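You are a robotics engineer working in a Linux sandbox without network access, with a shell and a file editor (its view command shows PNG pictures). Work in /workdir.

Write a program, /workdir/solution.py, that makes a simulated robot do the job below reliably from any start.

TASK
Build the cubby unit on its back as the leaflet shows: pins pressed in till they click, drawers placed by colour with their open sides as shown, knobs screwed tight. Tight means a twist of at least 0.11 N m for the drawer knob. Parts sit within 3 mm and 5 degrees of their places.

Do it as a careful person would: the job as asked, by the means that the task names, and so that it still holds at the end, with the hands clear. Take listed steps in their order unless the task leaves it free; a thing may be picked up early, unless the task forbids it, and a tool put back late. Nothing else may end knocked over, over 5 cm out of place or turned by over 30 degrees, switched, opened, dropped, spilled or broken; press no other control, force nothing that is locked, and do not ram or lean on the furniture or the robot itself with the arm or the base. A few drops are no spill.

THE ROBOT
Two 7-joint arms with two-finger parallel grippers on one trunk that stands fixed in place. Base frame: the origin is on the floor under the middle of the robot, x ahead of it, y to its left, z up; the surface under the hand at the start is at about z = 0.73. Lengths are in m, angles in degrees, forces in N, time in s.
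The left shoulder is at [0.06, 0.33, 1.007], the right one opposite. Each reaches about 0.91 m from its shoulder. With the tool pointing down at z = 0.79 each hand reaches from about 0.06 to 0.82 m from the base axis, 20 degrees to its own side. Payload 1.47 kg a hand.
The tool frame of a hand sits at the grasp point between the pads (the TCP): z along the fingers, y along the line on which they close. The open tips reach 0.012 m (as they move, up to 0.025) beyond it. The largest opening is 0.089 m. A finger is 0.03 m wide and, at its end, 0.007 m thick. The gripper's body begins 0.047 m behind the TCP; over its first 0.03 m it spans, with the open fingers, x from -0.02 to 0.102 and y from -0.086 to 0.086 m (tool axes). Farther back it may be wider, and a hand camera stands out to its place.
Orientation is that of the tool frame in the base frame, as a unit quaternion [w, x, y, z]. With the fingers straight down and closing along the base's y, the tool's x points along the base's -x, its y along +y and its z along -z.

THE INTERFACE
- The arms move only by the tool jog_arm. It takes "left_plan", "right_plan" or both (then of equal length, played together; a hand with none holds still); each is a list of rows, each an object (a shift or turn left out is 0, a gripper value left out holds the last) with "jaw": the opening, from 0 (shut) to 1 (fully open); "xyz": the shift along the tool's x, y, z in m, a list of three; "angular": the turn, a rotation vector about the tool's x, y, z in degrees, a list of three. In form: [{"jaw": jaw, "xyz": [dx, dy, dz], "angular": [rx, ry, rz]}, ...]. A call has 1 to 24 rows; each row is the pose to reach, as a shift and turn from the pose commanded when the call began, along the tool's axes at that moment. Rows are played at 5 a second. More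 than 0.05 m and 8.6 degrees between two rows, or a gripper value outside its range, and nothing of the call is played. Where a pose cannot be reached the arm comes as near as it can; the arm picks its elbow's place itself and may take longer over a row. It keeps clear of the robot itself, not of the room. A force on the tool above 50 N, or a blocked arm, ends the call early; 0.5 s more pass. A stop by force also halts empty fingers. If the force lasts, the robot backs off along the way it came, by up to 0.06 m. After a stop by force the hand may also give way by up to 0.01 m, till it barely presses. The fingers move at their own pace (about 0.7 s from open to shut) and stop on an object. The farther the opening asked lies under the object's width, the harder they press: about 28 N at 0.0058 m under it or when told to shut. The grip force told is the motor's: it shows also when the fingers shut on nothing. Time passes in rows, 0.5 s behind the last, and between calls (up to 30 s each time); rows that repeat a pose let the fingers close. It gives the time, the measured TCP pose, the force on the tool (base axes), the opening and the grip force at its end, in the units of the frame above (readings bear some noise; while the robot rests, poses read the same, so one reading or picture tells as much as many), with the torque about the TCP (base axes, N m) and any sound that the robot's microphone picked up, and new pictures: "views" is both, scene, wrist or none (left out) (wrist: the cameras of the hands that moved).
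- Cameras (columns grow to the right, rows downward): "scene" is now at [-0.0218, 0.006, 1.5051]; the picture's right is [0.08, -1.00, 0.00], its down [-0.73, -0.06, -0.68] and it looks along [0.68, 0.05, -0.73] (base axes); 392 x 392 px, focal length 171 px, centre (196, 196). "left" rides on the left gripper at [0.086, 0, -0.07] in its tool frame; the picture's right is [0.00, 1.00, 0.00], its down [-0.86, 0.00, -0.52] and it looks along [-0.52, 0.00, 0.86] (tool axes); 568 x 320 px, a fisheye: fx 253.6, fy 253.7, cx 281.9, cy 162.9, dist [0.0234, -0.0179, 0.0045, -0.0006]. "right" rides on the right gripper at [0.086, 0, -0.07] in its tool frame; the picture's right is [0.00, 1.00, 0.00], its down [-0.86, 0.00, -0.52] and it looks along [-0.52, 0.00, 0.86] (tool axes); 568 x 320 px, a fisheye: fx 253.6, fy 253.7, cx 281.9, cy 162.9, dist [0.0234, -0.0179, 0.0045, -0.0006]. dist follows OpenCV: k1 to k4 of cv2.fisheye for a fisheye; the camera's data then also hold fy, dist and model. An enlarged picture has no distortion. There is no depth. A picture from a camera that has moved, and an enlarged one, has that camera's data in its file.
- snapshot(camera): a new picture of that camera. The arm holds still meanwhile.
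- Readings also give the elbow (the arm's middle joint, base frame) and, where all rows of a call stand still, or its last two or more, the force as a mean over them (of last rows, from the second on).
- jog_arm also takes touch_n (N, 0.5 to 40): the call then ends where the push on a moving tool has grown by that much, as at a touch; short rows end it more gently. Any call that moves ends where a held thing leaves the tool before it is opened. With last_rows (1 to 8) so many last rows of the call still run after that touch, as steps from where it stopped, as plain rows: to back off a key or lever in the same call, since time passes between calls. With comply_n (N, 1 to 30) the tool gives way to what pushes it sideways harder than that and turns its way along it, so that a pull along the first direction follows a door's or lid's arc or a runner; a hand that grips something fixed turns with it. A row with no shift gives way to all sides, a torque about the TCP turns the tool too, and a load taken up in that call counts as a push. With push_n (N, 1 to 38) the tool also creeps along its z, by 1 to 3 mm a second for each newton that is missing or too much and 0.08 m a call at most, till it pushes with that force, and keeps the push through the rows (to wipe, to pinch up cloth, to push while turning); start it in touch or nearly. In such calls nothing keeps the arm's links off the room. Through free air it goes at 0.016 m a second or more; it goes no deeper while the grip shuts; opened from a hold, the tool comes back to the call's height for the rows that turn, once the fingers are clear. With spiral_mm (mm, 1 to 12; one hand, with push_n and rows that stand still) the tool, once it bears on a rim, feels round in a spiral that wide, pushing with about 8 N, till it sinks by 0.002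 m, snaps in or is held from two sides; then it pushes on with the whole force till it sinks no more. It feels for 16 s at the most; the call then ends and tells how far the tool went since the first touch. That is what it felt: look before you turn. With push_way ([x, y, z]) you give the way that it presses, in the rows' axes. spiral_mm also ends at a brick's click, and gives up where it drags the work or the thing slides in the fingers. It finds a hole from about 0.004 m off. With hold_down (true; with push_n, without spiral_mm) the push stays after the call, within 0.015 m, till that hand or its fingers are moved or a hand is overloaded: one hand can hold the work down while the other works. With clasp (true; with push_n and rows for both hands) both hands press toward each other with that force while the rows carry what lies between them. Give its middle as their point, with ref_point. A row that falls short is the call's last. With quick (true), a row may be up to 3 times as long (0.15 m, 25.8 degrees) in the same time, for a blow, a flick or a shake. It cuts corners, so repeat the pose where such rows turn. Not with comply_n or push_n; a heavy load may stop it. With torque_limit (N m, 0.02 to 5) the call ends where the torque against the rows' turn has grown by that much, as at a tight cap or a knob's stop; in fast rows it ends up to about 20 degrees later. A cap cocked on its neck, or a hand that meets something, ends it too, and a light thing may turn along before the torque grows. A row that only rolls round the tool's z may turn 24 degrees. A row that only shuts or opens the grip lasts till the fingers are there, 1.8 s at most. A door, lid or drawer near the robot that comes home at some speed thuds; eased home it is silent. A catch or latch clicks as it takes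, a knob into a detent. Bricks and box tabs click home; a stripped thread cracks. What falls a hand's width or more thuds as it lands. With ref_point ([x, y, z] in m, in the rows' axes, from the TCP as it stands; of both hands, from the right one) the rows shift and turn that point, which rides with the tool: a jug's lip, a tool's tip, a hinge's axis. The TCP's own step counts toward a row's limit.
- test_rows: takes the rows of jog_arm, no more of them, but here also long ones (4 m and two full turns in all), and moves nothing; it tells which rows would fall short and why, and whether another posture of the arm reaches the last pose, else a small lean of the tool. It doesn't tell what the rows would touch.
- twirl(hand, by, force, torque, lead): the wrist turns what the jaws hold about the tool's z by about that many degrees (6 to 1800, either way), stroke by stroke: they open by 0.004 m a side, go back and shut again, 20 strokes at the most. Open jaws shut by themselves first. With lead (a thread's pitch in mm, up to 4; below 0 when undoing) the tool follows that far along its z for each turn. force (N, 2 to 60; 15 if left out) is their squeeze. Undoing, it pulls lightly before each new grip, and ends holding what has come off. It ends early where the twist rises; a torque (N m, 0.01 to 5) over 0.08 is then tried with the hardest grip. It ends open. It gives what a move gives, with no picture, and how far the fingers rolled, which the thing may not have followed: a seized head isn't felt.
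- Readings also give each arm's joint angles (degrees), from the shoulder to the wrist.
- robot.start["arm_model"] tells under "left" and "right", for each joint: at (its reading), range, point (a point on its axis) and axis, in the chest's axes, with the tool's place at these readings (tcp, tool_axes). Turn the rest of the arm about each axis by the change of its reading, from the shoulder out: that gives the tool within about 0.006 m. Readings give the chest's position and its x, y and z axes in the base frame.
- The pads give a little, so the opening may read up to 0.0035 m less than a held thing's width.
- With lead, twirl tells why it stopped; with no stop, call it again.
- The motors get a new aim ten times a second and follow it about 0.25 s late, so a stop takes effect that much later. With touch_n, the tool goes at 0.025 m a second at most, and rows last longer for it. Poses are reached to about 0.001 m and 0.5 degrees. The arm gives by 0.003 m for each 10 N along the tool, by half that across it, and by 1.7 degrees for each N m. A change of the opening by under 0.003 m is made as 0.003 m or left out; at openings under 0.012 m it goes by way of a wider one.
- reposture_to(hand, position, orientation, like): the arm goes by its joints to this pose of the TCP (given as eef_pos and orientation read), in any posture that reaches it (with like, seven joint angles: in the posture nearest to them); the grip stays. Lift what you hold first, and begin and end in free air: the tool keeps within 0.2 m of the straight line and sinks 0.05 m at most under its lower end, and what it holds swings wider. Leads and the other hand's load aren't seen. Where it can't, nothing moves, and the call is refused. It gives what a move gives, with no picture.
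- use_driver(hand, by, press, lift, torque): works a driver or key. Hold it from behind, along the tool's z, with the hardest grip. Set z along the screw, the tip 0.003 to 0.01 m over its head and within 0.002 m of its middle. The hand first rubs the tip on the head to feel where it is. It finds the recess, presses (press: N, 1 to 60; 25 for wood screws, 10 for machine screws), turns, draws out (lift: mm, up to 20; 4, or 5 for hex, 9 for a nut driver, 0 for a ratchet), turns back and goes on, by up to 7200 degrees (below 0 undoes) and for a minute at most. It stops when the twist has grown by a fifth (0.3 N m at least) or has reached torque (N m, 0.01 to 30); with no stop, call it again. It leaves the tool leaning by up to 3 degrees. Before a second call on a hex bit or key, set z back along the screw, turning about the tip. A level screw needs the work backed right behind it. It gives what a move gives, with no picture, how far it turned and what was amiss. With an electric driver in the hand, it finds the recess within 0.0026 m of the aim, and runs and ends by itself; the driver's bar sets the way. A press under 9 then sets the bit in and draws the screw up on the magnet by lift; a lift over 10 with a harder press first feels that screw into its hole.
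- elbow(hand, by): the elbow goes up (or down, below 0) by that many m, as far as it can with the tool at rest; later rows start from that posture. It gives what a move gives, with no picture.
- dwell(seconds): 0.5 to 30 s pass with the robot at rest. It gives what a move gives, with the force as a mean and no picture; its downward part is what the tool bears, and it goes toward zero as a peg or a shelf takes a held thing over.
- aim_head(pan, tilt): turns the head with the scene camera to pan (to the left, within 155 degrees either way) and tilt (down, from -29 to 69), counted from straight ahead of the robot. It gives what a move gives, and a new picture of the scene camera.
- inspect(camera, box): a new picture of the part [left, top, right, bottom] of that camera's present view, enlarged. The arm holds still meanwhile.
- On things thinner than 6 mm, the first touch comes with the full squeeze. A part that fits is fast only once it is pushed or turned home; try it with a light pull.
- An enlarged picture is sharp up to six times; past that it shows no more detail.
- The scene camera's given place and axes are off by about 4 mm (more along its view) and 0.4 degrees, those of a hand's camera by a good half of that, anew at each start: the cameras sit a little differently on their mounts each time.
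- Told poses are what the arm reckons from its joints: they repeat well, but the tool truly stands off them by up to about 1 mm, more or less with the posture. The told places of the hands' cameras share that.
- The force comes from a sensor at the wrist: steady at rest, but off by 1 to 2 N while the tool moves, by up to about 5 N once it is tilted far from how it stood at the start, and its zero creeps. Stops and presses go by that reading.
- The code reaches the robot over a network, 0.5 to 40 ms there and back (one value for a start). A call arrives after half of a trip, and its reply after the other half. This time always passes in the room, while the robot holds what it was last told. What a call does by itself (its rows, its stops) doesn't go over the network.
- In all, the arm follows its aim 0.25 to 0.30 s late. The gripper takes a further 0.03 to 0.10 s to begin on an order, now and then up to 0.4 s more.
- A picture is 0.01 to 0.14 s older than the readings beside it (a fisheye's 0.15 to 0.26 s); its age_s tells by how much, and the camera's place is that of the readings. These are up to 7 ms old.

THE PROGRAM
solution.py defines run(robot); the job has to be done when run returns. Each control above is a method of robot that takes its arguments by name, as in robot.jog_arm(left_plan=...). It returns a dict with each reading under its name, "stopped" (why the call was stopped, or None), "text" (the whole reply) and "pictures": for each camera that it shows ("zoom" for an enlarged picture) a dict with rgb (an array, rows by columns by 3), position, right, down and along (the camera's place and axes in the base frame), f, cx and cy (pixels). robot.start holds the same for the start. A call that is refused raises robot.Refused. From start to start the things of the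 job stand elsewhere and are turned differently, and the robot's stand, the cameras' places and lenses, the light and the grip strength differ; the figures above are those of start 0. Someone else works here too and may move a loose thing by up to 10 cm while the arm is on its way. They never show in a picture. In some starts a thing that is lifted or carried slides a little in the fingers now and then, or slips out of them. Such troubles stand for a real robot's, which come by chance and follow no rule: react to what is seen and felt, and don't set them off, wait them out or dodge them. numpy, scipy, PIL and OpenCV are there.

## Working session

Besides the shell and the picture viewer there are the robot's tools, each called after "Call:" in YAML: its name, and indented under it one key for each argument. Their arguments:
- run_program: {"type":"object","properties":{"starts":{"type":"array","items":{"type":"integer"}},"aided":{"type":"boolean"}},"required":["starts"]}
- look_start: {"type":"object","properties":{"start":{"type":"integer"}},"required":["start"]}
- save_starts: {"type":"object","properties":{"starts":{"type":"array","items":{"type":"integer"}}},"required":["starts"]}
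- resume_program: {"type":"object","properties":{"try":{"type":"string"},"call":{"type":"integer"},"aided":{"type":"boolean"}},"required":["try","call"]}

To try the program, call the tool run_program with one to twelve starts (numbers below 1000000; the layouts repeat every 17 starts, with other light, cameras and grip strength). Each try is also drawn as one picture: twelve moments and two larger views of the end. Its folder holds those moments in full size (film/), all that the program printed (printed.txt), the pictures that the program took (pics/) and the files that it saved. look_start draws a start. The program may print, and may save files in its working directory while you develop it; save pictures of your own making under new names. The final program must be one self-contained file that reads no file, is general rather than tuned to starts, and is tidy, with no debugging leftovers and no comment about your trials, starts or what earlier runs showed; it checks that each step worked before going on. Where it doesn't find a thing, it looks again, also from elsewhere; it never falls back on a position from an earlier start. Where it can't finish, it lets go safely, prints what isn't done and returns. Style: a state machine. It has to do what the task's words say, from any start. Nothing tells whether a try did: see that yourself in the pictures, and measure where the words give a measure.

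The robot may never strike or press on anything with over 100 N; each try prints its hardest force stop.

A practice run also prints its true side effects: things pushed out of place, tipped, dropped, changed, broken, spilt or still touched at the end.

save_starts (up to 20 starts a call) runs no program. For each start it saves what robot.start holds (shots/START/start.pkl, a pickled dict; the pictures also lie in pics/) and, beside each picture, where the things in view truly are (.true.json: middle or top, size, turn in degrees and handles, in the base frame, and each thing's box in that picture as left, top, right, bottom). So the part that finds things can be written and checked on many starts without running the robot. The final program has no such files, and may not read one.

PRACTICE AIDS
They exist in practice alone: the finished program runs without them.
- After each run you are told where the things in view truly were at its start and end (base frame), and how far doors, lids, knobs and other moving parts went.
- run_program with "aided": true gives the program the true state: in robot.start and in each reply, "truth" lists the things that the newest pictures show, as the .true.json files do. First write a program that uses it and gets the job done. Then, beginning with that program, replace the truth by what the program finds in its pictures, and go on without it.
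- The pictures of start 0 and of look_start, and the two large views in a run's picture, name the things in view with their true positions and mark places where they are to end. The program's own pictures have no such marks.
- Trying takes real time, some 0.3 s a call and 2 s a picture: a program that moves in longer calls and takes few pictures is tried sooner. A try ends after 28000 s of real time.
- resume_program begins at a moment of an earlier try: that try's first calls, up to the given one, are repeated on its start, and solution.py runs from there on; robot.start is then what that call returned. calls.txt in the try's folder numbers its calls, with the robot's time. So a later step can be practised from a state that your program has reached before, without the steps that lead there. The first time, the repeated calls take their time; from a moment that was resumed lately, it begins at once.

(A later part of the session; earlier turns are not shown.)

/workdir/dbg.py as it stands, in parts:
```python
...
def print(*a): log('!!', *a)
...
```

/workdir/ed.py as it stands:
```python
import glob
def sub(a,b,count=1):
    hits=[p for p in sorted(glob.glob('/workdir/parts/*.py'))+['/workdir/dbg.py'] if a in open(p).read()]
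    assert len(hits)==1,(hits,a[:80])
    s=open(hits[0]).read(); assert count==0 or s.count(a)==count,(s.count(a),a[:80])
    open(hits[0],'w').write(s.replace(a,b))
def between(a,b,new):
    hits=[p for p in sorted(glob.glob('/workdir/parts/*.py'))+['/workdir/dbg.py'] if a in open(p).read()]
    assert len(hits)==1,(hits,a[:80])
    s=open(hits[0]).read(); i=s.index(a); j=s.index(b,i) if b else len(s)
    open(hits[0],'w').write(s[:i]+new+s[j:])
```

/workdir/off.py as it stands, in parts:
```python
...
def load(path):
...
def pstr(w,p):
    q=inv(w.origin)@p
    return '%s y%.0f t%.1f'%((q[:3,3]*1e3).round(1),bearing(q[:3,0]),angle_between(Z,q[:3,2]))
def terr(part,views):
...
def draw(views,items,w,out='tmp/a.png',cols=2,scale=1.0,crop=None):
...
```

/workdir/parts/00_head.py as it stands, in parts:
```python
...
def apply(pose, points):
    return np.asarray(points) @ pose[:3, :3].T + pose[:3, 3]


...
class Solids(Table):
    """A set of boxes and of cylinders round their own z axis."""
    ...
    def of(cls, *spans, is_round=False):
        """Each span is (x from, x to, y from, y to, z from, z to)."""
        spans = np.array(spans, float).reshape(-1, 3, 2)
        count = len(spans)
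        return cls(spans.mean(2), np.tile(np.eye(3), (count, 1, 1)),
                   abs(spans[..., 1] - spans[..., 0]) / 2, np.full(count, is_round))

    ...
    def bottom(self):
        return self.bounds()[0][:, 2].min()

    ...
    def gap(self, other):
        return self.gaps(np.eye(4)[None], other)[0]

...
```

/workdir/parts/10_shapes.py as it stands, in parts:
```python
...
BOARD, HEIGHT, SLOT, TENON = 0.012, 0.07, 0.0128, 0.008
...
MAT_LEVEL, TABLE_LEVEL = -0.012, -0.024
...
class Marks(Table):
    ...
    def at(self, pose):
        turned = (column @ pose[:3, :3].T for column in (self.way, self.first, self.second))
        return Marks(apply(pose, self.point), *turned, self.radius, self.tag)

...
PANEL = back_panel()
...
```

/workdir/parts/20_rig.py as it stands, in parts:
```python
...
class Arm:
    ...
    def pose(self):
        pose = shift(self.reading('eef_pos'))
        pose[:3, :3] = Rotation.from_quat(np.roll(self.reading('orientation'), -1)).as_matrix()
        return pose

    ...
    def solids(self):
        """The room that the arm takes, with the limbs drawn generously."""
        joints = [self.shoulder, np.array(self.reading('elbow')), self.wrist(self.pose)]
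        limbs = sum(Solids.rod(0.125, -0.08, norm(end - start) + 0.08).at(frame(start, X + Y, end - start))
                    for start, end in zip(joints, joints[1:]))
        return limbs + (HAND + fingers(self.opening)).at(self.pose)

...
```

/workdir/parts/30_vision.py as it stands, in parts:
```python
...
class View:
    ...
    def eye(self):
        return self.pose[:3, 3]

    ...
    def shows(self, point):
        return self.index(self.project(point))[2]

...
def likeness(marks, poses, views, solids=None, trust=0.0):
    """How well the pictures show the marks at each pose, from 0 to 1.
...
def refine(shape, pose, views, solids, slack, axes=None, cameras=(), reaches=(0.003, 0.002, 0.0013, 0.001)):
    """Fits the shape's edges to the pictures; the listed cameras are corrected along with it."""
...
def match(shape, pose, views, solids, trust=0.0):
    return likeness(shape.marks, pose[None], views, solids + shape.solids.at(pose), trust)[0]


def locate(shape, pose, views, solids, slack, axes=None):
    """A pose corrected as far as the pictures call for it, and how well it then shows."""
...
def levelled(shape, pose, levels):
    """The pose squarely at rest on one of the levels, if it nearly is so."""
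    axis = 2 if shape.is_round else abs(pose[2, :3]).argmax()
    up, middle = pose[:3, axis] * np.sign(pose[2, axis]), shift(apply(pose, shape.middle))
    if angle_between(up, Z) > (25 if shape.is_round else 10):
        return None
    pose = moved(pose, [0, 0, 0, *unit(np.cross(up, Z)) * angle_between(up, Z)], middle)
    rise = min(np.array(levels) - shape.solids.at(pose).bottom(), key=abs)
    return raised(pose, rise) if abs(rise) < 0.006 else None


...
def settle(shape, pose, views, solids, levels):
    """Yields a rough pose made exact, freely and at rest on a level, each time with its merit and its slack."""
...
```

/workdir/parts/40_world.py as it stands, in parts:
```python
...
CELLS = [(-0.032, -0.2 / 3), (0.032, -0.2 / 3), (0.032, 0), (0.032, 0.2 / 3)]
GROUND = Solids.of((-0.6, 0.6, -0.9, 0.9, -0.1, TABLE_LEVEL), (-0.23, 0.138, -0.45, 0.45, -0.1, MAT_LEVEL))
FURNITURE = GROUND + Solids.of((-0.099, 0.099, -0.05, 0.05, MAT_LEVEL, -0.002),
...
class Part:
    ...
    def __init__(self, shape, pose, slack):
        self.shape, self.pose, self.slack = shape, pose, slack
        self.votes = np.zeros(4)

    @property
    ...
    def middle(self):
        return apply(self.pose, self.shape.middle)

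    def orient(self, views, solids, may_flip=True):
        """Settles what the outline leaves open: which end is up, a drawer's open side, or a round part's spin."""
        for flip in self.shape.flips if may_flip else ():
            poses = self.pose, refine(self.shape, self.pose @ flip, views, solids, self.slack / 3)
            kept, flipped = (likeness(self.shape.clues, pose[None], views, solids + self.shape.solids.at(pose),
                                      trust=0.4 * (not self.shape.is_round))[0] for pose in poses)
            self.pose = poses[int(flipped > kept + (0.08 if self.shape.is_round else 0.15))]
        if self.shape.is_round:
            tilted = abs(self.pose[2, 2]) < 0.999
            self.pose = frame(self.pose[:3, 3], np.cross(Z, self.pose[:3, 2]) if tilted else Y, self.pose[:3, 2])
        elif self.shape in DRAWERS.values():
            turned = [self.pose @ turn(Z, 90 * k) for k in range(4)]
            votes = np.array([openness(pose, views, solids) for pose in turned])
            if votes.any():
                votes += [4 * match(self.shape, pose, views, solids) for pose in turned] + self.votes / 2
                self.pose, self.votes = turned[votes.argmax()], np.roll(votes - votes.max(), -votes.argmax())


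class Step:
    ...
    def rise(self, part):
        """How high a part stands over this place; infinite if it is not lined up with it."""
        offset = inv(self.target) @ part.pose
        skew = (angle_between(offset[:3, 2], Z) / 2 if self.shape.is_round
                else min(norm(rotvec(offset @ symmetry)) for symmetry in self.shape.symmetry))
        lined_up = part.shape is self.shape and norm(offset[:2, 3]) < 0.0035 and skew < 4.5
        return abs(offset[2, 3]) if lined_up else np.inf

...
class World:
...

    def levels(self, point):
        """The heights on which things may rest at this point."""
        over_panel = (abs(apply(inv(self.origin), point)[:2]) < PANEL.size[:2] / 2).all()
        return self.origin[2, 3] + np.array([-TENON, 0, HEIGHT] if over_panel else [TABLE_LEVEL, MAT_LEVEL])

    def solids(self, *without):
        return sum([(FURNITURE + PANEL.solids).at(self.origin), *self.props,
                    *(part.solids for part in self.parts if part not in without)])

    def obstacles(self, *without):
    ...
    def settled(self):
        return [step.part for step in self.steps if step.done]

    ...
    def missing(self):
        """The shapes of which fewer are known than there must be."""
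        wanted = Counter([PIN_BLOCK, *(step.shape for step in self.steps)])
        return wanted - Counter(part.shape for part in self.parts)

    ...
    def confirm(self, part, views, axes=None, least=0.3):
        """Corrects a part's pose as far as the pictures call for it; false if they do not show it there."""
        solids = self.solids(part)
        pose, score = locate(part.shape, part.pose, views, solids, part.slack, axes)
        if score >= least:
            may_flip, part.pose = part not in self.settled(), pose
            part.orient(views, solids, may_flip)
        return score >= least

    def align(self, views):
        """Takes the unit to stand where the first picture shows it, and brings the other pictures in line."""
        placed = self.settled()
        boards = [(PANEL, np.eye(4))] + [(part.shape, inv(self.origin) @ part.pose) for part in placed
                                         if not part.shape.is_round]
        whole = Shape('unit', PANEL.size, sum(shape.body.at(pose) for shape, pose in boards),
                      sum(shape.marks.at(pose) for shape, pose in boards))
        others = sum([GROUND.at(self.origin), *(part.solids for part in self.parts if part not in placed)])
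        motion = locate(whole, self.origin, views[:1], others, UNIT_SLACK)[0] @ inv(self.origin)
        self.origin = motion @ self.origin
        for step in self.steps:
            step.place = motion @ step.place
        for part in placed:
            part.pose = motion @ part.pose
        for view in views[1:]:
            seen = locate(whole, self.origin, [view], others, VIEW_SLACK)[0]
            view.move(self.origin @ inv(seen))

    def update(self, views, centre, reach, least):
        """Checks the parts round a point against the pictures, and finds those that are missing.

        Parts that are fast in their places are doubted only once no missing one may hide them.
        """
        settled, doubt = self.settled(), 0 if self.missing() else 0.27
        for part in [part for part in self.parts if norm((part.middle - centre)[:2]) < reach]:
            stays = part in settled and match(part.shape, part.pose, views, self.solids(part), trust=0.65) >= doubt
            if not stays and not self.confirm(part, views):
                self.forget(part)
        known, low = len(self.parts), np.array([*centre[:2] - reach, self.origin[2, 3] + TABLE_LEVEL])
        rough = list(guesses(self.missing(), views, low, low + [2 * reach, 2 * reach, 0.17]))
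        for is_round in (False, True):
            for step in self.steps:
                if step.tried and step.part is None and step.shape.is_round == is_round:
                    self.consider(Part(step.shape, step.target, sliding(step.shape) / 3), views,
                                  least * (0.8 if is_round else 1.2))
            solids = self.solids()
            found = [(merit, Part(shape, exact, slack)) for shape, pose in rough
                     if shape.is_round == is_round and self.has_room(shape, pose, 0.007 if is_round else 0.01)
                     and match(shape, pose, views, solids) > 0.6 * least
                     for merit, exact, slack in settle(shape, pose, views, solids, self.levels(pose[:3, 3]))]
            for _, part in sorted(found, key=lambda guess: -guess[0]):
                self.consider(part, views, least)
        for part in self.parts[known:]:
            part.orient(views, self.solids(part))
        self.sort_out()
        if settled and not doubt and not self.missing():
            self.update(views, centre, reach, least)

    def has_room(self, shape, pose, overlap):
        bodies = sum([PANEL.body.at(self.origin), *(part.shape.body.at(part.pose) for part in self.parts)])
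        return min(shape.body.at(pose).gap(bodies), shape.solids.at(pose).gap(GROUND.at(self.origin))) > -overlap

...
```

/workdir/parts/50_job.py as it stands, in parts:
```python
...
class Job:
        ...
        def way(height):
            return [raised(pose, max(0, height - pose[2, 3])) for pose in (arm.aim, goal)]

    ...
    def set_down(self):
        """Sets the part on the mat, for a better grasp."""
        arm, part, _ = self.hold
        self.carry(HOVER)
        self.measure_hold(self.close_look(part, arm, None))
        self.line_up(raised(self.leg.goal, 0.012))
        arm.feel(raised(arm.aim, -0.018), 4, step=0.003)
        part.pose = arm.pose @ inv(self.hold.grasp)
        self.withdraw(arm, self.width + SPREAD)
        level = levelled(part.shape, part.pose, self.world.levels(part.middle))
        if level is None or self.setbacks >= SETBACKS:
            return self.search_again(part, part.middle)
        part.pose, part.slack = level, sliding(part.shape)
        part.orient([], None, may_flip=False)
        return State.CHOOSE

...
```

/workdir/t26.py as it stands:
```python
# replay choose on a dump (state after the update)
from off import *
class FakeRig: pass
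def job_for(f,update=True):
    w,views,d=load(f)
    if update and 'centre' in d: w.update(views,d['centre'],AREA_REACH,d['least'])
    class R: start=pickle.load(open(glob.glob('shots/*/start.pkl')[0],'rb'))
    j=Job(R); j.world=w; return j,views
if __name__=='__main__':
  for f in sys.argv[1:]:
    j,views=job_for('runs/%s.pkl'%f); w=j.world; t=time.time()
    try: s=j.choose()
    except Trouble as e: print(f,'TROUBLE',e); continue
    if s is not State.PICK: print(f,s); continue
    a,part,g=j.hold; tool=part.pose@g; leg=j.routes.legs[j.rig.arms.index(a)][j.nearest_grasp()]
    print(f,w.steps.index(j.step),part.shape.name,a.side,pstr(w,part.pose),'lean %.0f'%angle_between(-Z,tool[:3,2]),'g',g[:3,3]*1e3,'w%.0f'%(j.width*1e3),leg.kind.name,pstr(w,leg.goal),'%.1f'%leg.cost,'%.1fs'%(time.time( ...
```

```bash
cd /workdir && cp -r parts parts_bak_2030 && cat t37.py t41.py off.py && ls runs | tail -15 && python3 - <<'E'
import json,glob,numpy as np
for s in range(17):
    f=glob.glob(f'shots/{s}/pics/*scene*.true.json')[0]
    T=json.load(open(f)); T=T if isinstance(T,list) else T.get('things',T)
    if s==0: print([ (t['name'],t.get('centre'),t.get('size')) for t in T])
E
```

```text
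from off import *
for f in sys.argv[1:]:
    w,views,d=load('runs/%s.pkl'%f)
    _o=Part.orient
    def orient(self,views,solids,may_flip=True):
        for flip in self.shape.flips if may_flip and self.shape is DIVIDER else ():
            poses = self.pose, refine(self.shape, self.pose @ flip, views, solids, self.slack / 3)
            print('   ',pstr(w,self.pose),[(likeness(self.shape.clues,p[None],views,solids+self.shape.solids.at(p),.4)[0].round(2).item(),match(self.shape,p,views,solids).round(2).item()) for p in poses])
        _o(self,views,solids,may_flip)
    Part.orient=orient
    old=list(w.parts)
    if 'centre' in d: w.update(views,d['centre'],AREA_REACH,d['least'])
    else: w.confirm(w.parts[d['part']],views,d['axes']); old.pop(d['part'])
    Part.orient=_o
    print(f,'missing',{k.name:n for k,n in w.missing().items()})
    for p in w.parts:
        if p not in old: print('  +',p.shape.name,pstr(w,p.pose),terr(p,views)[1])
    if len(sys.argv)==2: draw(views,[(p.shape,p.pose) for p in w.parts if p not in old],w,cols=4,scale=.7,crop=([p for p in w.parts if p not in old][0].middle,.07))
from t26 import *
j,views=job_for('runs/037_start90/c343.pkl'); w=j.world
w_,v_,d=load('runs/037_start90/c343.pkl'); p=w.parts[d['part']]
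print(w.confirm(p,views),pstr(w,p.pose))
j.step=next(s for s in w.steps if not s.done); arms=j.rig.arms
G=grasps_of(KNOB); print(len(G.cost))
e=strains(arms,KNOB,[p.pose],w.solids(p))[:,0]+G.cost
ok=np.isfinite(e).any(0); print(ok.sum(), sorted(set((round(angle_between(-Z,G.tool[n][:3,2])),round(G.cost[n],1)) for n in np.nonzero(ok)[0])))
r=Routes(arms,w,j.step,p); t=time.time(); print(r.best(e),time.time()-t); rests=r.rests(); print(len(rests))
c=strains(arms,KNOB,rests,r.solids); ly=rests[:,2,2]<.9
ok=np.isfinite(c[:,ly]).any((0,1)); print(sorted(set((round(angle_between(-Z,G.tool[n][:3,2])),round(G.cost[n],1)) for n in np.nonzero(ok)[0])))
_,a,n=r.best(e); leg=r.legs[a][n]; print(leg.kind,leg.cost,leg.goal is not None and pstr(w,leg.goal))
# offline loader for debug dumps
import pickle, glob, sys, time, os
src=''.join(open(f).read() for f in sorted(glob.glob('/workdir/parts/*.py')))
exec(compile(src,'parts','exec'))
np.set_printoptions(suppress=True, linewidth=220, precision=1, legacy='1.25')
SH={s.name:s for s in [PANEL,SIDE,SHELF,DIVIDER,PIN,KNOB,PIN_BLOCK,*DRAWERS.values()]}
def load(path):
    d=pickle.load(open(path,'rb')); folder=os.path.dirname(path)
    w=World(d['origin']); w.props=[Solids(*c) for c in d['props']]; w.colours=d['colours']
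    w.parts=[Part(SH[n],p,s) for n,p,s in d['parts']]
    w.steps=leaflet_steps(w.origin,w.colours)
    for s,(k,f) in zip(w.steps,d['steps']): s.part=None if k is None else w.parts[k]; s.fast=f
    cams={}
    for k,(m,wood) in d['cams'].items():
        cams[k]=Camera((.002,.3)); cams[k].mount=m; cams[k].wood=wood
    views=[getview(folder,n,cams) for n in d['views']]
    d['cams']=cams
    return w,views,d
def getview(folder,n,cams):
    p,name,scr,truth=pickle.load(open('%s/v%03d.pkl'%(folder,n),'rb'))
    p['rgb']=cv2.imdecode(p['rgb'],1)
    v=View(p,cams[name],Solids(*scr)); v.rgb=p['rgb']; v.truth=truth; v.n=n; v.name=name
    return v
def pstr(w,p):
    q=inv(w.origin)@p
    return '%s y%.0f t%.1f'%((q[:3,3]*1e3).round(1),bearing(q[:3,0]),angle_between(Z,q[:3,2]))
def terr(part,views):
    T=[t for v in views for t in (v.truth or [])]
    lo,hi=part.solids.bounds(); c=(lo.min(0)+hi.max(0))/2
    key=part.shape.name.split()[-1] if part.shape not in DRAWERS.values() else part.shape.name
    key={'panel':'side','board':'shelf'}.get(key,key)
    T=[t for t in T if key in t['name'] and (key!='knob' or 'small' not in t['name']) and norm(c-t['centre'])<.03]
    if not T: return None,''
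    t=min(T,key=lambda t:norm(c-t['centre']))
    return norm(c-t['centre'])*1e3,'ERR%s ty%s tt%s'%(((c-t['centre'])*1e3).round(1),t['yaw'],t['tilt'])
def draw(views,items,w,out='tmp/a.png',cols=2,scale=1.0,crop=None):
    from tools import montage
    L=[]
    for v in views:
        S=2; im=cv2.resize(v.rgb[...,::-1].copy(),None,fx=S,fy=S,interpolation=cv2.INTER_CUBIC)
        for k,(shape,pose) in enumerate(items):
            pts,_,_=v.seen(shape.marks.at(pose),shape.solids.at(pose))
            for u in v.project(pts): cv2.circle(im,tuple(((u+.5)*S).astype(int).tolist()),1,[(0,0,255),(0,255,0),(255,0,0),(255,0,255),(0,255,255)][k%5],-1)
        if crop is not None:
            u=((v.project(crop[0])+.5)*S).astype(int); h=int(crop[1]*v.focal/norm(crop[0]-v.eye)*S)
            im=cv2.copyMakeBorder(im,2000,2000,2000,2000,cv2.BORDER_CONSTANT)[u[1]+2000-h:u[1]+2000+h,u[0]+2000-h:u[0]+2000+h]
        L.append(cv2.resize(im,(int(640*scale),)*2,interpolation=cv2.INTER_AREA))
    montage(L,out,cols,1.0)
033_start83
035_start72
036_start79
037_start84
037_start85
037_start86
037_start87
037_start88
037_start89
037_start90
037_start91
037_start92
037_start93
037_start94
037_start95
[('side panel', [0.44, 0.27, 0.781], [0.012, 0.176, 0.078]), ('side panel', [0.5, 0.27, 0.781], [0.012, 0.176, 0.078]), ('shelf board', [0.56, 0.3, 0.777], [0.25, 0.012, 0.07]), ('shelf board', [0.62, 0.3, 0.777], [0.25, 0.012, 0.07]), ('shelf board', [0.68, 0.3, 0.777], [0.25, 0.012, 0.07]), ('divider', [0.43, 0.095, 0.781], [0.012, 0.051, 0.078]), ('divider', [0.43, 0.0, 0.781], [0.012, 0.051, 0.078]), ('divider', [0.43, -0.095, 0.781], [0.012, 0.051, 0.078]), ('small red drawer', [0.805, -0.258, 0.756], [0.053, 0.05, 0.089]), ('small yellow drawer', [0.58, -0.305, 0.786], [0.053, 0.05, 0.089]),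 ('small blue drawer', [0.627, -0.192, 0.786], [0.053, 0.05, 0.089]), ('small green drawer', [0.553, -0.22, 0.786], [0.053, 0.05, 0.089]), ('drawer knob', [0.495, -0.195, 0.753], [0.024, 0.024, 0.022]), ('locking pin', [0.443, -0.156, 0.766], [0.016, 0.016, 0.048]), ('drawer knob', [0.495, -0.251, 0.753], [0.024, 0.024, 0.022]), ('locking pin', [0.399, -0.24, 0.766], [0.016, 0.016, 0.048])]
```

```bash
cd /workdir && python3 - <<'E'
from ed import *
between('''    def levels(self, point):''','''    def solids(self, *without):''','''    def levels(self, point):
        """The heights on which a thing may rest that has its middle at this point."""
        local = apply(inv(self.origin), point)
        if (abs(local) < PANEL.size / 2)[:2].all():
            return self.origin[2, 3] + np.array([-TENON, 0, HEIGHT])
        off_mat = (abs(local - MAT.centre) - MAT.half)[0, :2].max()
        return self.origin[2, 3] + np.array([TABLE_LEVEL, MAT_LEVEL])[[off_mat > -0.006, off_mat < 0.006]]

''')
sub('''GROUND = Solids.of((-0.6, 0.6, -0.9, 0.9, -0.1, TABLE_LEVEL), (-0.23, 0.138, -0.45, 0.45, -0.1, MAT_LEVEL))''',
'''MAT = Solids.of((-0.23, 0.138, -0.45, 0.45, -0.1, MAT_LEVEL))
GROUND = MAT + Solids.of((-0.6, 0.6, -0.9, 0.9, -0.1, TABLE_LEVEL))''')
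sub('''                     for merit, exact, slack in settle(shape, pose, views, solids, self.levels(pose[:3, 3]))]''',
'''                     for merit, exact, slack in settle(shape, pose, views, solids, self.levels)]''')
sub('''        level = levelled(part.shape, part.pose, self.world.levels(part.middle))''','''        level = levelled(part.shape, part.pose, self.world.levels)''')
sub('''    """The pose squarely at rest on one of the levels, if it nearly is so."""''','''    """The pose squarely at rest on one of the levels that there are at its middle, if it nearly is so."""''')
sub('''    rise = min(np.array(levels) - shape.solids.at(pose).bottom(), key=abs)''','''    rise = min(levels(middle[:3, 3]) - shape.solids.at(pose).bottom(), key=abs)''')
sub('''        lined_up = part.shape is self.shape and norm(offset[:2, 3]) < 0.0035 and skew < 4.5''',
'''        lined_up = part.shape is self.shape and norm(offset[:2, 3]) < (0.007 if self.fast else 0.0035) and skew < 4.5''')
E
grep -n "levelled\|GROUND" parts/*.py dbg.py | head -20; nproc; cat t36.py; cat t26.py
```

```text
parts/30_vision.py:384:def levelled(shape, pose, levels):
parts/30_vision.py:421:    pose = levelled(shape, pose, levels)
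parts/40_world.py:16:GROUND = MAT + Solids.of((-0.6, 0.6, -0.9, 0.9, -0.1, TABLE_LEVEL))
parts/40_world.py:17:FURNITURE = GROUND + Solids.of((-0.099, 0.099, -0.05, 0.05, MAT_LEVEL, -0.002),
parts/40_world.py:142:        room = Solids.rod(radius, 0.05, 0.2).gaps(grid, self.solids(part)[len(GROUND):], -0.048 * Z, horizon=0.05)
parts/40_world.py:188:        others = sum([GROUND.at(self.origin), *(part.solids for part in self.parts if part not in placed)])
parts/40_world.py:231:        return min(shape.body.at(pose).gap(bodies), shape.solids.at(pose).gap(GROUND.at(self.origin))) > -overlap
parts/45_plan.py:113:        return poses[self.shape.solids.gaps(poses, self.solids[len(GROUND):]) > 0.006] if len(poses) else poses
parts/50_job.py:447:        level = levelled(part.shape, part.pose, self.world.levels)
2
from off import *
from multiprocessing import Pool
def one(f):
    d=pickle.load(open(f,'rb'))
    if d['parts'][d['part']][0] not in ('side panel','shelf board','divider'): return
    w,views,d=load(f); p=w.parts[d['part']]; S=w.solids(p); sh=p.shape
    pose,score=locate(sh,p.pose,views,S,p.slack,d['axes'])
    fl=refine(sh,pose@sh.flips[0],views,S,p.slack/3)
    a,b=(match(sh,q,views,S) for q in (pose,fl))
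    c,e=(likeness(sh.clues,q[None],views,S+sh.solids.at(q),0.4)[0] for q in (pose,fl))
    p.pose=pose
    return f,sh.name,len(views),b-a,e-c,c,e,pstr(w,pose),terr(p,views)[1],score,d['axes'] is not None
if __name__=='__main__':
    F=sorted(glob.glob('runs/033_start7[24589]/c*.pkl')+glob.glob('runs/033_start8[01]/c*.pkl')+glob.glob('runs/032_start6[0-5]/c*.pkl'))
    R=[r for r in Pool(os.cpu_count()).map(one,F) if r]
    pickle.dump(R,open('tmp/flip.pkl','wb'))
    for n in ('side panel','shelf board','divider'):
        Q=[r for r in R if r[1]==n and r[9]>.3]; print(n,len(Q),'whole',np.percentile([r[3] for r in Q],[5,50,95,100]).round(2).tolist(),'clues',np.percentile([r[4] for r in Q],[5,50,95,100]).round(2).tolist())
        for r in sorted(Q,key=lambda r:-r[4])[:4]: print('  ',r[0][5:],r[2],'%.2f %.2f (%.2f %.2f)'%r[3:7],*r[7:9])
        print('  in hand scores',np.sort([r[9] for r in R if r[1]==n and r[10]]).round(2).tolist()[:25])
# replay choose on a dump (state after the update)
from off import *
class FakeRig: pass
def job_for(f,update=True):
    w,views,d=load(f)
    if update and 'centre' in d: w.update(views,d['centre'],AREA_REACH,d['least'])
    class R: start=pickle.load(open(glob.glob('shots/*/start.pkl')[0],'rb'))
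    j=Job(R); j.world=w; return j,views
if __name__=='__main__':
  for f in sys.argv[1:]:
    j,views=job_for('runs/%s.pkl'%f); w=j.world; t=time.time()
    try: s=j.choose()
    except Trouble as e: print(f,'TROUBLE',e); continue
    if s is not State.PICK: print(f,s); continue
    a,part,g=j.hold; tool=part.pose@g; leg=j.routes.legs[j.rig.arms.index(a)][j.nearest_grasp()]
    print(f,w.steps.index(j.step),part.shape.name,a.side,pstr(w,part.pose),'lean %.0f'%angle_between(-Z,tool[:3,2]),'g',g[:3,3]*1e3,'w%.0f'%(j.width*1e3),leg.kind.name,pstr(w,leg.goal),'%.1f'%leg.cost,'%.1fs'%(time.time()-t))
```

```bash
cd /workdir && grep -n "update\|    +" runs/037_start88/log.txt | tail -30; for r in 85 86; do grep -n "update\|    +\|!!" runs/037_start$r/log.txt | tail -32; done
```

```text
439:3357.7   update [593, 594, 595, 596] [ 175.7 -202.    20. ] y0 t0.0 cpu 1 missing {}
440:3357.7   update [593, 594, 595, 596] [ 175.7 -202.    20. ] y0 t0.0 cpu 5 missing {}
441:3357.7     + shelf board 0.67 [ 211.1 -185.3  -18. ] y90 t90.0 ERR[0.2 0.3 0.1] ty-90.0 tt90
443:3384.6   update [597, 598, 599, 600] [ 0.  0. 60.] y0 t0.0 cpu 1 missing {}
447:3410.4   update [601, 602] [175.9 -83.4  20. ] y0 t0.0 cpu 0 missing {}
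448:3410.4   update [601, 602] [175.9 -83.4  20. ] y0 t0.0 cpu 1 missing {}
449:3410.4     + shelf board 0.68 [ 210.3 -117.9  -17.9] y-90 t90.0 ERR[-0.4 -0.2  0.1] ty-90.0 tt90
450:3429.6   update [603, 604, 605, 606] [ 0.  0. 60.] y0 t0.0 cpu 0 missing {}
454:3450.6   update [607, 608] [175.3 -74.   20. ] y0 t0.0 cpu 0 missing {}
455:3450.6   update [607, 608] [175.3 -74.   20. ] y0 t0.0 cpu 1 missing {}
456:3450.6     + shelf board 0.68 [210.2 -82.3 -17.9] y-90 t90.0 ERR[-0.3 -0.5  0.1] ty-90.0 tt90
458:3471.3   update [609, 610, 611, 612] [ 0.  0. 60.] y0 t0.0 cpu 0 missing {}
463:3501.0   update [613, 614] [175.4   0.1  20. ] y0 t0.0 cpu 1 missing {'shelf board': 1}
464:3508.7   update [615, 616] [130.   0.  20.] y0 t0.0 cpu 0 missing {}
465:3508.7   update [615, 616] [130.   0.  20.] y0 t0.0 cpu 1 missing {}
466:3508.7     + shelf board 0.60 [210.  -13.3 -18. ] y90 t90.0 ERR[ 0.6 -0.6  0.1] ty-90.0 tt90
467:3526.6   update [617, 618, 619, 620] [ 0.  0. 60.] y0 t0.0 cpu 1 missing {}
471:3549.6   update [621, 622] [175.  39.  20.] y0 t0.0 cpu 1 missing {'shelf board': 1}
472:3558.7   update [623, 624] [130.   0.  20.] y0 t0.0 cpu 0 missing {}
473:3558.7   update [623, 624] [130.   0.  20.] y0 t0.0 cpu 1 missing {}
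474:3558.7     + shelf board 0.63 [208.8  27.3 -18. ] y-90 t90.0 ERR[-0.4  0.   0.1] ty-90.0 tt90
476:3582.1   update [625, 626, 627, 628] [ 0.  0. 60.] y0 t0.0 cpu 1 missing {}
480:3608.3   update [629, 630] [173.8 -16.7  20. ] y0 t0.0 cpu 0 missing {}
481:3608.3   update [629, 630] [173.8 -16.7  20. ] y0 t0.0 cpu 1 missing {}
482:3608.3     + shelf board 0.62 [211.1  -1.2 -18. ] y-90 t90.0 ERR[ 0.8 -0.7  0.1] ty-90.0 tt90
484:3630.6   update [631, 632, 633, 634] [ 0.  0. 60.] y0 t0.0 cpu 0 missing {}
488:3639.2   update [635, 636] [176.1  -1.5  20. ] y0 t0.0 cpu 0 missing {}
489:3639.2   update [635, 636] [176.1  -1.5  20. ] y0 t0.0 cpu 1 missing {}
490:3639.2     + shelf board 0.63 [210.1  -0.7 -18. ] y-90 t90.0 ERR[-0.2 -0.2  0.1] ty-90.0 tt90
492:3661.9   update [637, 638, 639, 640] [ 0.  0. 60.] y0 t0.0 cpu 0 missing {}
86: 391.3   update [60, 61, 62, 63] [ 0. -0. 60.] y-0 t0.0 cpu 0 missing {}
173: 684.3 !! FIT: the left hand was stopped: dropped
176: 704.6   update [102, 103, 104, 105] [-158.3  -94.8   19.8] y0 t0.1 cpu 1 missing {}
177: 704.6   update [102, 103, 104, 105] [-158.3  -94.8   19.8] y0 t0.1 cpu 2 missing {}
178: 704.6     + divider 0.58 [-160.2  -39.4   56.1] y90 t44.1 ERR[0.1 2.3 4.1] ty0.0 tt44
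180: 729.2   update [106, 107, 108, 109] [-0. -0. 60.] y0 t0.1 cpu 1 missing {}
216: 855.4 !! FIT: the right hand was stopped: dropped
220: 872.9   update [126, 127, 128, 129] [  36.8 -196.9   20. ] y-0 t0.0 cpu 1 missing {}
221: 872.9   update [126, 127, 128, 129] [  36.8 -196.9   20. ] y-0 t0.0 cpu 4 missing {}
222: 872.9     + blue drawer 0.59 [  38.3 -286.7   14.7] y129 t90.0 ERR[0.7 1.1 0.6] ty78.0 tt90
223: 894.1   update [130, 131, 132, 133] [ 0.  0. 60.] y-0 t0.0 cpu 1 missing {}
244: 970.7 !! FIT: the right hand was stopped: dropped
247: 986.3   update [144, 145, 146, 147] [ 25.  -47.9  19.9] y-0 t0.0 cpu 3 missing {'yellow drawer': 1}
248: 998.4   update [148, 149] [130.   0.  20.] y-0 t0.0 cpu 1 missing {'yellow drawer': 1}
250:1020.0   update [150, 151, 152, 153] [-100.    0.   20.] y-0 t0.0 cpu 0 missing {}
251:1020.0   update [150, 151, 152, 153] [-100.    0.   20.] y-0 t0.0 cpu 3 missing {}
252:1020.0     + yellow drawer 0.68 [30.  65.4 -8.1] y90 t179.1 
254:1045.1   update [154, 155, 156, 157] [ 0.  0. 60.] y-0 t0.0 cpu 1 missing {}
255:1045.1 !! CHOOSE: there is no yellow drawer that a hand can take
258:1063.8   update [158, 159, 160, 161] [30.8 65.9 19.9] y-0 t0.0 cpu 3 missing {'yellow drawer': 1}
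260:1081.0   update [162, 163] [130.   0.  20.] y-0 t0.0 cpu 1 missing {'yellow drawer': 1}
262:1103.0   update [164, 165, 166, 167] [-100.    0.   20.] y-0 t0.0 cpu 3 missing {'yellow drawer': 1}
263:1123.7   update [168, 169, 170, 171] [-30. 290.  20.] y-0 t0.0 cpu 1 missing {'yellow drawer': 1}
265:1145.8   update [172, 173, 174, 175] [130. 300.  20.] y-0 t0.0 cpu 2 missing {'yellow drawer': 1}
267:1166.3   update [176, 177, 178, 179] [-170.  300.   20.] y-0 t0.0 cpu 1 missing {'yellow drawer': 1}
269:1187.0   update [180, 181, 182, 183] [-160. -200.   20.] y-0 t0.0 cpu 2 missing {'yellow drawer': 1}
271:1208.0   update [184, 185, 186, 187] [  90. -290.   20.] y-0 t0.0 cpu 0 missing {}
272:1208.0   update [184, 185, 186, 187] [  90. -290.   20.] y-0 t0.0 cpu 2 missing {}
273:1208.0     + yellow drawer 0.60 [  68.5 -241.6   13.2] y162 t90.0 ERR[-1.9 -4.9  0.2] ty162.0 tt90
274:1227.4   update [188, 189, 190, 191] [ 0.  0. 60.] y-0 t0.0 cpu 1 missing {}
372:2095.2   update [228, 229, 230, 231] [ 0.  0. 60.] y-0 t0.0 cpu 1 missing {}
374:2095.2 !! The cubby unit is built.
185: 661.6   update [105, 106, 107, 108] [-77.4  68.1  19.6] y0 t0.1 cpu 2 missing {}
186: 661.6     + divider 0.62 [-142.1  140.8    4.9] y-153 t90.6 ERR[-2.5  3.2 -0.5] ty27.0 tt90
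187: 680.5   update [109, 110, 111, 112] [ 0.  0. 60.] y0 t0.1 cpu 1 missing {}
195: 699.4 !! FIT: the divider is held otherwise than planned
205: 722.1 !! HAND_OVER: the right arm cannot get there
221: 776.3 !! HAND_OVER: the left hand was stopped: dropped
224: 794.3   update [123, 124, 125, 126] [-122.   114.9   19.6] y0 t0.1 cpu 0 missing {}
225: 794.3   update [123, 124, 125, 126] [-122.   114.9   19.6] y0 t0.1 cpu 2 missing {}
226: 794.3     + divider 0.58 [-139.3  128.8   13.2] y-153 t81.7 ERR[-2.5  3.1  1.4] ty0.0 tt81
227: 813.0   update [127, 128, 129, 130] [ 0.  0. 60.] y0 t0.1 cpu 1 missing {}
262: 931.2 !! FIT: the right hand was stopped: dropped
265: 949.4   update [147, 148, 149, 150] [ 31.8 -66.4  19.7] y0 t0.1 cpu 0 missing {}
266: 949.4   update [147, 148, 149, 150] [ 31.8 -66.4  19.7] y0 t0.1 cpu 4 missing {}
267: 949.4     + blue drawer 0.65 [ 31.3 -65.7  80.1] y91 t0.1 ERR[-0.9  1.8  0.6] ty-90.0 tt0
269: 974.7   update [151, 152, 153, 154] [ 0.  0. 60.] y0 t0.1 cpu 1 missing {}
270: 974.7 !! CHOOSE: there is no blue drawer that a hand can take
274: 997.2   update [155, 156, 157, 158] [ 30.8 -67.7  19.7] y0 t0.1 cpu 0 missing {}
275: 997.2   update [155, 156, 157, 158] [ 30.8 -67.7  19.7] y0 t0.1 cpu 4 missing {}
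276: 997.2     + blue drawer 0.65 [ 31.2 -65.3  80.1] y92 t0.1 ERR[-0.9  2.2  0.6] ty-90.0 tt0
277:1019.2   update [159, 160, 161, 162] [ 0.  0. 60.] y0 t0.1 cpu 1 missing {}
278:1019.2 !! CHOOSE: there is no blue drawer that a hand can take
282:1041.2   update [163, 164, 165, 166] [ 30.6 -65.8  19.7] y0 t0.1 cpu 0 missing {}
283:1041.2   update [163, 164, 165, 166] [ 30.6 -65.8  19.7] y0 t0.1 cpu 3 missing {}
284:1041.2     + blue drawer 0.65 [ 31.6 -65.4  80.1] y-89 t0.1 ERR[-0.6  2.   0.6] ty-90.0 tt0
286:1064.4   update [167, 168, 169, 170] [ 0.  0. 60.] y0 t0.1 cpu 1 missing {}
305:1123.6 !! FIT: the right hand was stopped: dropped
308:1139.0   update [179, 180, 181, 182] [43.2 19.1 19.7] y-0 t0.1 cpu 0 missing {}
309:1139.0   update [179, 180, 181, 182] [43.2 19.1 19.7] y-0 t0.1 cpu 4 missing {}
310:1139.0     + red drawer 0.45 [170.1 -23.9   2.7] y63 t106.9 ERR[-5.4  3.6  0.4] ty-117.0 tt107
312:1163.8   update [183, 184, 185, 186] [ 0.  0. 60.] y-0 t0.1 cpu 1 missing {}
397:1981.3   update [216, 217, 218, 219] [ 0.  0. 60.] y0 t0.1 cpu 1 missing {}
399:1981.3 !! The cubby unit is built.
```

```bash
cd /workdir && python3 - <<'E'
from ed import *
between('''    def has_room(self, shape, pose, overlap):''',None,'''    def overlap(self, shape, pose, parts=()):
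        """How deep a shape would lie in the ground, in the back panel or in these parts."""
        bodies = sum([PANEL.body.at(self.origin), *(part.shape.body.at(part.pose) for part in parts)])
        return -min(shape.body.at(pose).gap(bodies), shape.solids.at(pose).gap(GROUND.at(self.origin)))

    def consider(self, part, views, least):
        """Takes a guess for a missing part if it rests on something, shows well and has room.

        One that shows very well may overlap other parts more, as those that it leans on may have given way.
        """
        shape, pose, solids = part.shape, part.pose, self.solids()
        if shape in self.missing() and part.solids.gap(solids) < 0.004 and self.overlap(shape, pose) < 0.005:
            score = match(shape, pose, views, solids)
            if (score > least and sum(view.shows(part.middle) for view in views) > 1
                    and self.overlap(shape, pose, self.parts) < np.interp(score, [0.4, 0.5], [0.004, 0.009])):
                self.parts.append(part)
''')
sub('''                     if shape.is_round == is_round and self.has_room(shape, pose, 0.007 if is_round else 0.01)
''','''                     if shape.is_round == is_round
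                     and self.overlap(shape, pose, self.parts) < (0.007 if is_round else 0.01)
''')
E
python3 t37.py 037_start85/u150 037_start86/c114 037_start86/u105 037_start86/u123; sed -n 183,200p runs/037_start86/log.txt; grep -n "shelf board" runs/037_start88/log.txt | sed -n 1,30p | cut -c1-200
```

```text
037_start85/u150 missing {}
    [ 33.9  34.2 178.8] y180 t0.4 [(0.08, 0.49), (0.24, 0.5)]
037_start86/c114 missing {}
  + divider [ 34.2  33.8 108.9] y180 t179.7 ERR[ 0.2 -0.2  9. ] ty90.0 tt1
    [-160.1   -0.8   65.9] y90 t0.1 [(0.79, 0.68), (0.29, 0.49)]
    [-142.1  140.8    4.9] y-153 t90.6 [(0.55, 0.62), (0.18, 0.48)]
037_start86/u105 missing {}
    [-139.3  128.8   13.2] y-153 t81.7 [(0.6, 0.58), (0.23, 0.44)]
037_start86/u123 missing {}
 647.0 SURVEY #456
 661.6   update [105, 106, 107, 108] [-77.4  68.1  19.6] y0 t0.1 cpu 0 missing {}
 661.6   update [105, 106, 107, 108] [-77.4  68.1  19.6] y0 t0.1 cpu 2 missing {}
 661.6     + divider 0.62 [-142.1  140.8    4.9] y-153 t90.6 ERR[-2.5  3.2 -0.5] ty27.0 tt90
 680.5   update [109, 110, 111, 112] [ 0.  0. 60.] y0 t0.1 cpu 1 missing {}
 680.5 STEP 10 divider left [-160.1   -0.8   65.9] y90 t0.1 lean 0 roll -40 g [  0.    0.  -15.1] w12 FIT 0.0 cpu 0.5
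 680.5 PICK #481
 685.6   confirm divider [113] True 0.59>0.67 d [0.3 2.  0. ] rot 0.0 [-159.8    1.2   66. ] y90 t0.0 ERR[0.4 2.4 0. ] ty0.0 tt0
 692.9   leg FIT [32.  33.3 70. ] y180 t0.0 0.0
 692.9 FIT #490
 699.4   align [-0.1 -0.1] 0.05 aside [-0.7  0.2  0.1] eye [  32. -281.  296.]
 699.4   confirm divider [114, 115] True 0.42>0.60 d [  1.7  -0.  -69. ] rot 179.8 [ 33.6  33.8 108.9] y180 t179.6 ERR[-0.5 -0.1  9. ] ty90.0 tt1
 699.4 !! FIT: the divider is held otherwise than planned
 699.4 RECOVER #496
 701.2   leg HAND_OVER [-90.   14.3 325.9] y-89 t89.9 21.7
 701.2 HAND_OVER #497
 712.5    #499 reposture_to {'like': [-4.336569175650208, 0.0, 0.0, 110.0, 0.0, 70.0, 85.6248702548345]}  [] tcp [  32.  -167.2  350.9] w89.0 [-14.2, 6.8, 11.4, 93.7, 36.7, 83.3, 81.6]
 719.2   confirm divider [116, 117] True 0.37>0.51 d [-1.  71.1 -2.8] rot 179.3 [-90.4  84.8 323.4] y82 t89.5 ERR[-1.   1.6 -0.8] ty0.0 tt91
6:  96.6   update [15, 16, 17, 18] [-130. -290.   20.] y0 t0.0 cpu 22 missing {'side panel': 2, 'shelf board': 3, 'locking pin': 1, 'divider': 3, 'blue drawer': 1, 'red drawer': 1}
18: 138.0   update [19, 20, 21, 22] [  90. -290.   20.] y0 t0.0 cpu 9 missing {'side panel': 2, 'shelf board': 3, 'locking pin': 1, 'divider': 3}
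22: 162.9     + shelf board 0.66 [ 89.9 300.1  58. ] y-90 t0.0 ERR[-0.2  0.4  0.1] ty-90.0 tt0
23: 162.9     + shelf board 0.64 [ 30.1 299.9  58. ] y90 t0.0 ERR[-0.1  0.2  0.1] ty-90.0 tt0
24: 162.9     + shelf board 0.60 [-30.  299.7  58. ] y-90 t0.0 ERR[-0.1  0.1  0.1] ty-90.0 tt0
51: 257.1   confirm shelf board [37, 38, 39, 40] True 0.42>0.53 d [4.6 0.7 0. ] rot 0.0 [-25.7 300.9  58. ] y-90 t0.0 ERR[2.4 0.8 0.1] ty-90.0 tt4
68: 310.1 STEP 2 shelf board left [ 29.1 299.5  58. ] y90 t0.0 lean 15 roll 105 g [ -5.4   0.  -15.9] w12 FIT 0.8 cpu 0.8
71: 321.3   confirm shelf board [52] True 0.72>0.77 d [-0.2 -0.5  0. ] rot 0.0 [ 28.9 299.   58.1] y90 t0.0 ERR[-0.5 -0.3  0.2] ty-90.0 tt0
75: 339.7   confirm shelf board [53, 54] True 0.54>0.55 d [ 0.   0.4 -0.5] rot 0.2 [ 63.6   0.9 168.8] y-90 t0.1 ERR[ 0.2 -0.2 -0.1] ty90.0 tt0
77: 350.7   confirm shelf board [55, 56] True 0.60>0.60 d [-0.1 -0.1  0. ] rot 0.0 [63.9 -0.1 70. ] y90 t0.0 ERR[ 1.2 -0.9  0.1] ty90.0 tt0
78: 350.7 STEP 3 shelf board left [ 86.7 301.4  58. ] y-90 t0.0 lean 0 roll 97 g [  0.    0.  -15.1] w12 FIT 0.0 cpu 0.2
80: 362.6   confirm shelf board [57] True 0.72>0.73 d [0.1 0.2 0. ] rot 0.0 [ 86.8 301.6  58. ] y-90 t0.0 ERR[-0.1  0.6  0.1] ty-90.0 tt0
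87: 390.4   confirm shelf board [58, 59, 60, 61] True 0.34>0.68 d [-5.6 -0.8 -0.1] rot 0.0 [-34.2 300.3  57.9] y-90 t0.0 ERR[-0.1  0.   0. ] ty-90.0 tt0
90: 390.4     + shelf board 0.62 [162.7 275.9 -17.2] y-90 t119.1 ERR[-0.9 -0.2  0.9] ty-90.0 tt120
93: 414.0 STEP 3 shelf board left [-34.2 300.3  57.9] y-90 t0.0 lean 0 roll 99 g [  0.    0.  -15.1] w12 FIT 0.0 cpu 0.2
95: 417.2   confirm shelf board [66] True 0.75>0.76 d [-0.1  0.1  0. ] rot 0.0 [-34.3 300.4  57.9] y-90 t0.0 ERR[-0.2  0.1  0. ] ty-90.0 tt0
99: 434.9   confirm shelf board [67, 68] True 0.49>0.56 d [ 0.3  2.  -0.5] rot 0.1 [  1.9   0.9 170. ] y90 t0.2 ERR[0.3 0.1 0.1] ty90.0 tt0
101: 446.2   confirm shelf board [69, 70] True 0.67>0.67 d [0.1 0.  0.2] rot 0.1 [ 0.1  0.  70.2] y90 t0.1 ERR[0.8 0.3 0.3] ty90.0 tt0
102: 446.2 !! CHOOSE: there is no shelf board that a hand can take
107: 467.2     + shelf board 0.63 [164.1 274.3 -17.7] y90 t119.0 ERR[-1.1 -0.8  0.3] ty-90.0 tt120
110: 490.1 PUSH shelf board [164.1 274.3 -17.7] y90 t119.0 left [133.2 135.7  23.1] y-90 t160.0 > [133.4 241.4  23.1] y-90 t160.0 14.1 cpu 1.3
116: 523.5     + shelf board 0.68 [201.  366.2 -14.1] y-98 t96.9 ERR[ 0.4 -0.   0.2] ty-98.0 tt99
119: 546.7 PUSH shelf board [201.  366.2 -14.1] y-98 t96.9 left [183.1 545.7  13.9] y82 t160.0 > [163.1 405.1  13.9] y82 t160.0 46.5 cpu 0.2
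124: 583.1     + shelf board 0.60 [187.5 261.7  -6. ] y-98 t90.0 ERR[1.3 0.3 2.1] ty-98.0 tt101
126: 604.2 STEP 4 shelf board left [187.5 261.7  -6. ] y-98 t90.0 lean 0 roll 86 g [-64.  -14.3 -35. ] w70 HAND_OVER 11.8 cpu 1.3
128: 609.4   confirm shelf board [95] True 0.59>0.59 d [-0.4  0.1 -0. ] rot 0.1 [187.1 261.8  -6. ] y-98 t90.0 ERR[0.9 0.3 2.1] ty-98.0 tt101
130: 615.4 !! PICK: the fingers missed the shelf board
135: 637.0     + shelf board 0.72 [217.3 260.2 -18. ] y88 t90.0 ERR[-0.2 -0.7  0.1] ty-92.0 tt90
138: 662.6 PUSH shelf board [217.3 260.2 -18. ] y88 t90.0 left [180.  408.8   5.8] y-92 t160.0 > [175.4 294.9   5.8] y-92 t160.0 48.7 cpu 0.4
144: 691.1     + shelf board 0.69 [212.6 152.6 -18. ] y88 t90.0 ERR[-1.3 -1.3  0.1] ty-92.0 tt90
```

```bash
cd /workdir && cat > t42.py <<'E'
from off import *
w,views,d=load('runs/037_start86/c114.pkl'); p=w.parts[d['part']]; S=w.solids(p); sh=p.shape
pose,score=locate(sh,p.pose,views,S,p.slack,d['axes'])
fl=refine(sh,pose@sh.flips[0],views,S,p.slack/3)
back=refine(sh,fl@sh.flips[0],views,S,p.slack/3)
for q in (p.pose,pose,fl,back):
    p.pose=q; print(pstr(w,q),terr(p,views)[1],'%.2f %.2f'%(match(sh,q,views,S),likeness(sh.clues,q[None],views,S+sh.solids.at(q),0.4)[0]))
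draw(views,[(sh,pose)],w,cols=2,scale=1,crop=(apply(pose,sh.middle),.07))
E
python3 t42.py
```

```text
[ 31.9  33.9 177.8] y180 t0.3 ERR[-2.  -0.4 -0. ] ty90.0 tt1 0.29 0.06
[ 33.9  34.2 178.8] y180 t0.4 ERR[ 0.1 -0.2  1. ] ty90.0 tt1 0.49 0.08
[ 34.2  33.8 108.9] y180 t179.7 ERR[ 0.2 -0.2  9. ] ty90.0 tt1 0.50 0.24
[ 34.   34.2 178.8] y180 t0.4 ERR[ 0.2 -0.1  1. ] ty90.0 tt1 0.50 0.08
```

View /workdir/tmp/a.png

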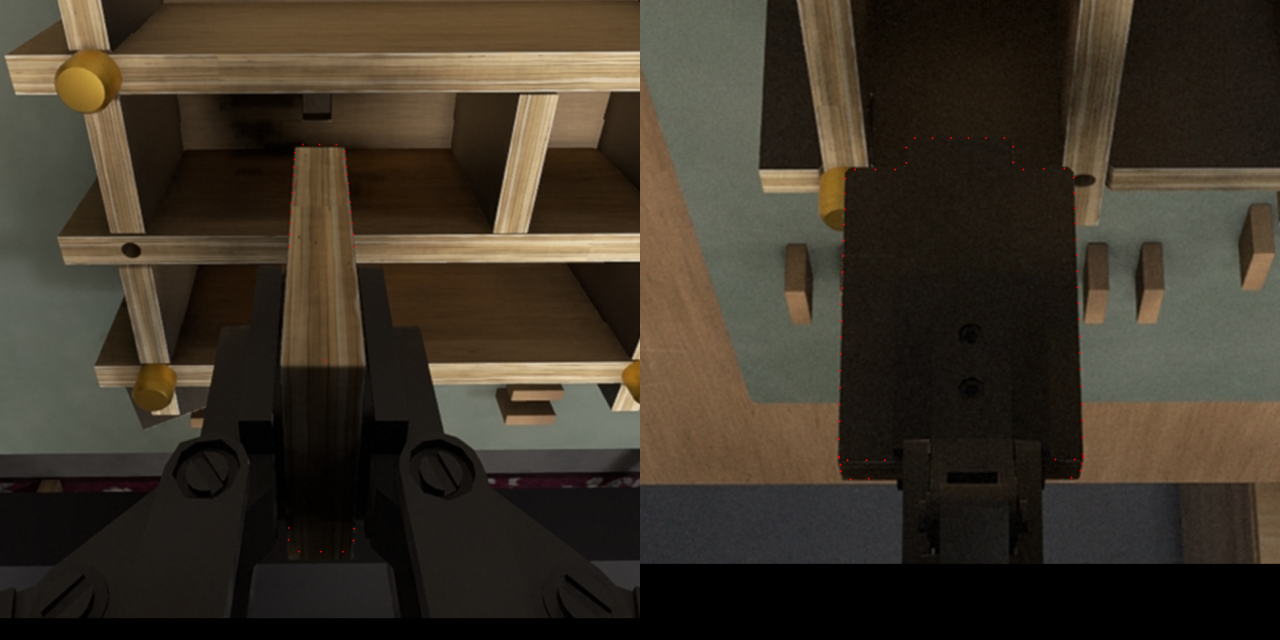

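```bash
cd /workdir && python3 - <<'E'
from ed import *
between('''        for flip in self.shape.flips if may_flip else ():
            poses = self.pose''','''        if self.shape.is_round:
            tilted''','''        for flip in self.shape.flips if may_flip else ():
            poses = self.pose, refine(self.shape, self.pose @ flip, views, solids, self.slack / 3)
            kept, flipped = (likeness(self.shape.clues, pose[None], views, solids + self.shape.solids.at(pose),
                                      trust=0.4 * (not self.shape.is_round))[0] for pose in poses)
            self.lead = kept - flipped + self.lead / 2
            if self.lead < (-0.08 if self.shape.is_round else -0.15):
                self.pose, self.lead = poses[1], -self.lead
''')
sub('''        self.votes = np.zeros(4)
''','''        self.lead, self.votes = 0, np.zeros(4)
''')
sub('''        """Settles what the outline leaves open: which end is up, a drawer's open side, or a round part's spin."""
''','''        """Settles what the outline leaves open: which end is up, a drawer's open side, or a round part's spin.

        What earlier pictures told counts half.
        """
''')
between('''        solids = self.solids(part)
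        pose, score = locate(part.shape, part.pose, views, solids, part.slack, axes)''','''    def align(self''','''        solids, may_flip = self.solids(part), part not in self.settled()
        for flip in (np.eye(4), *part.shape.flips * may_flip):
            pose, score = locate(part.shape, part.pose @ flip, views, solids, part.slack, axes)
            if score >= least:
                part.pose = pose
                part.orient(views, solids, may_flip)
                return True
        return False

''')
E
python3 t41.py
```

```text
True [-121.7 -147.1  -11.9] y-180 t180.0
1728
80 [(120, 1.5), (135, 1.5), (150, 0.0), (150, 1.5), (165, 0.0), (165, 1.5), (180, 0.0), (180, 0.7), (180, 1.5), (180, 2.2)]
(inf, 0, 0) 5.3319947719573975
60
[(30, 1.5), (30, 2.2), (45, 1.5), (45, 2.2), (60, 0.0), (60, 0.7), (60, 1.5), (60, 2.2), (75, 0.0), (75, 0.7), (75, 1.5), (75, 2.2), (90, 0.0), (90, 0.7), (90, 1.5), (90, 2.2), (105, 0.0), (105, 0.7), (105, 1.5), (105, 2.2), (120, 1.5), (120, 2.2), (135, 1.5), (135, 2.2)]
State.FIT 0.7356298698964794 [ 32.   66.7 102. ] y60 t0.0
```

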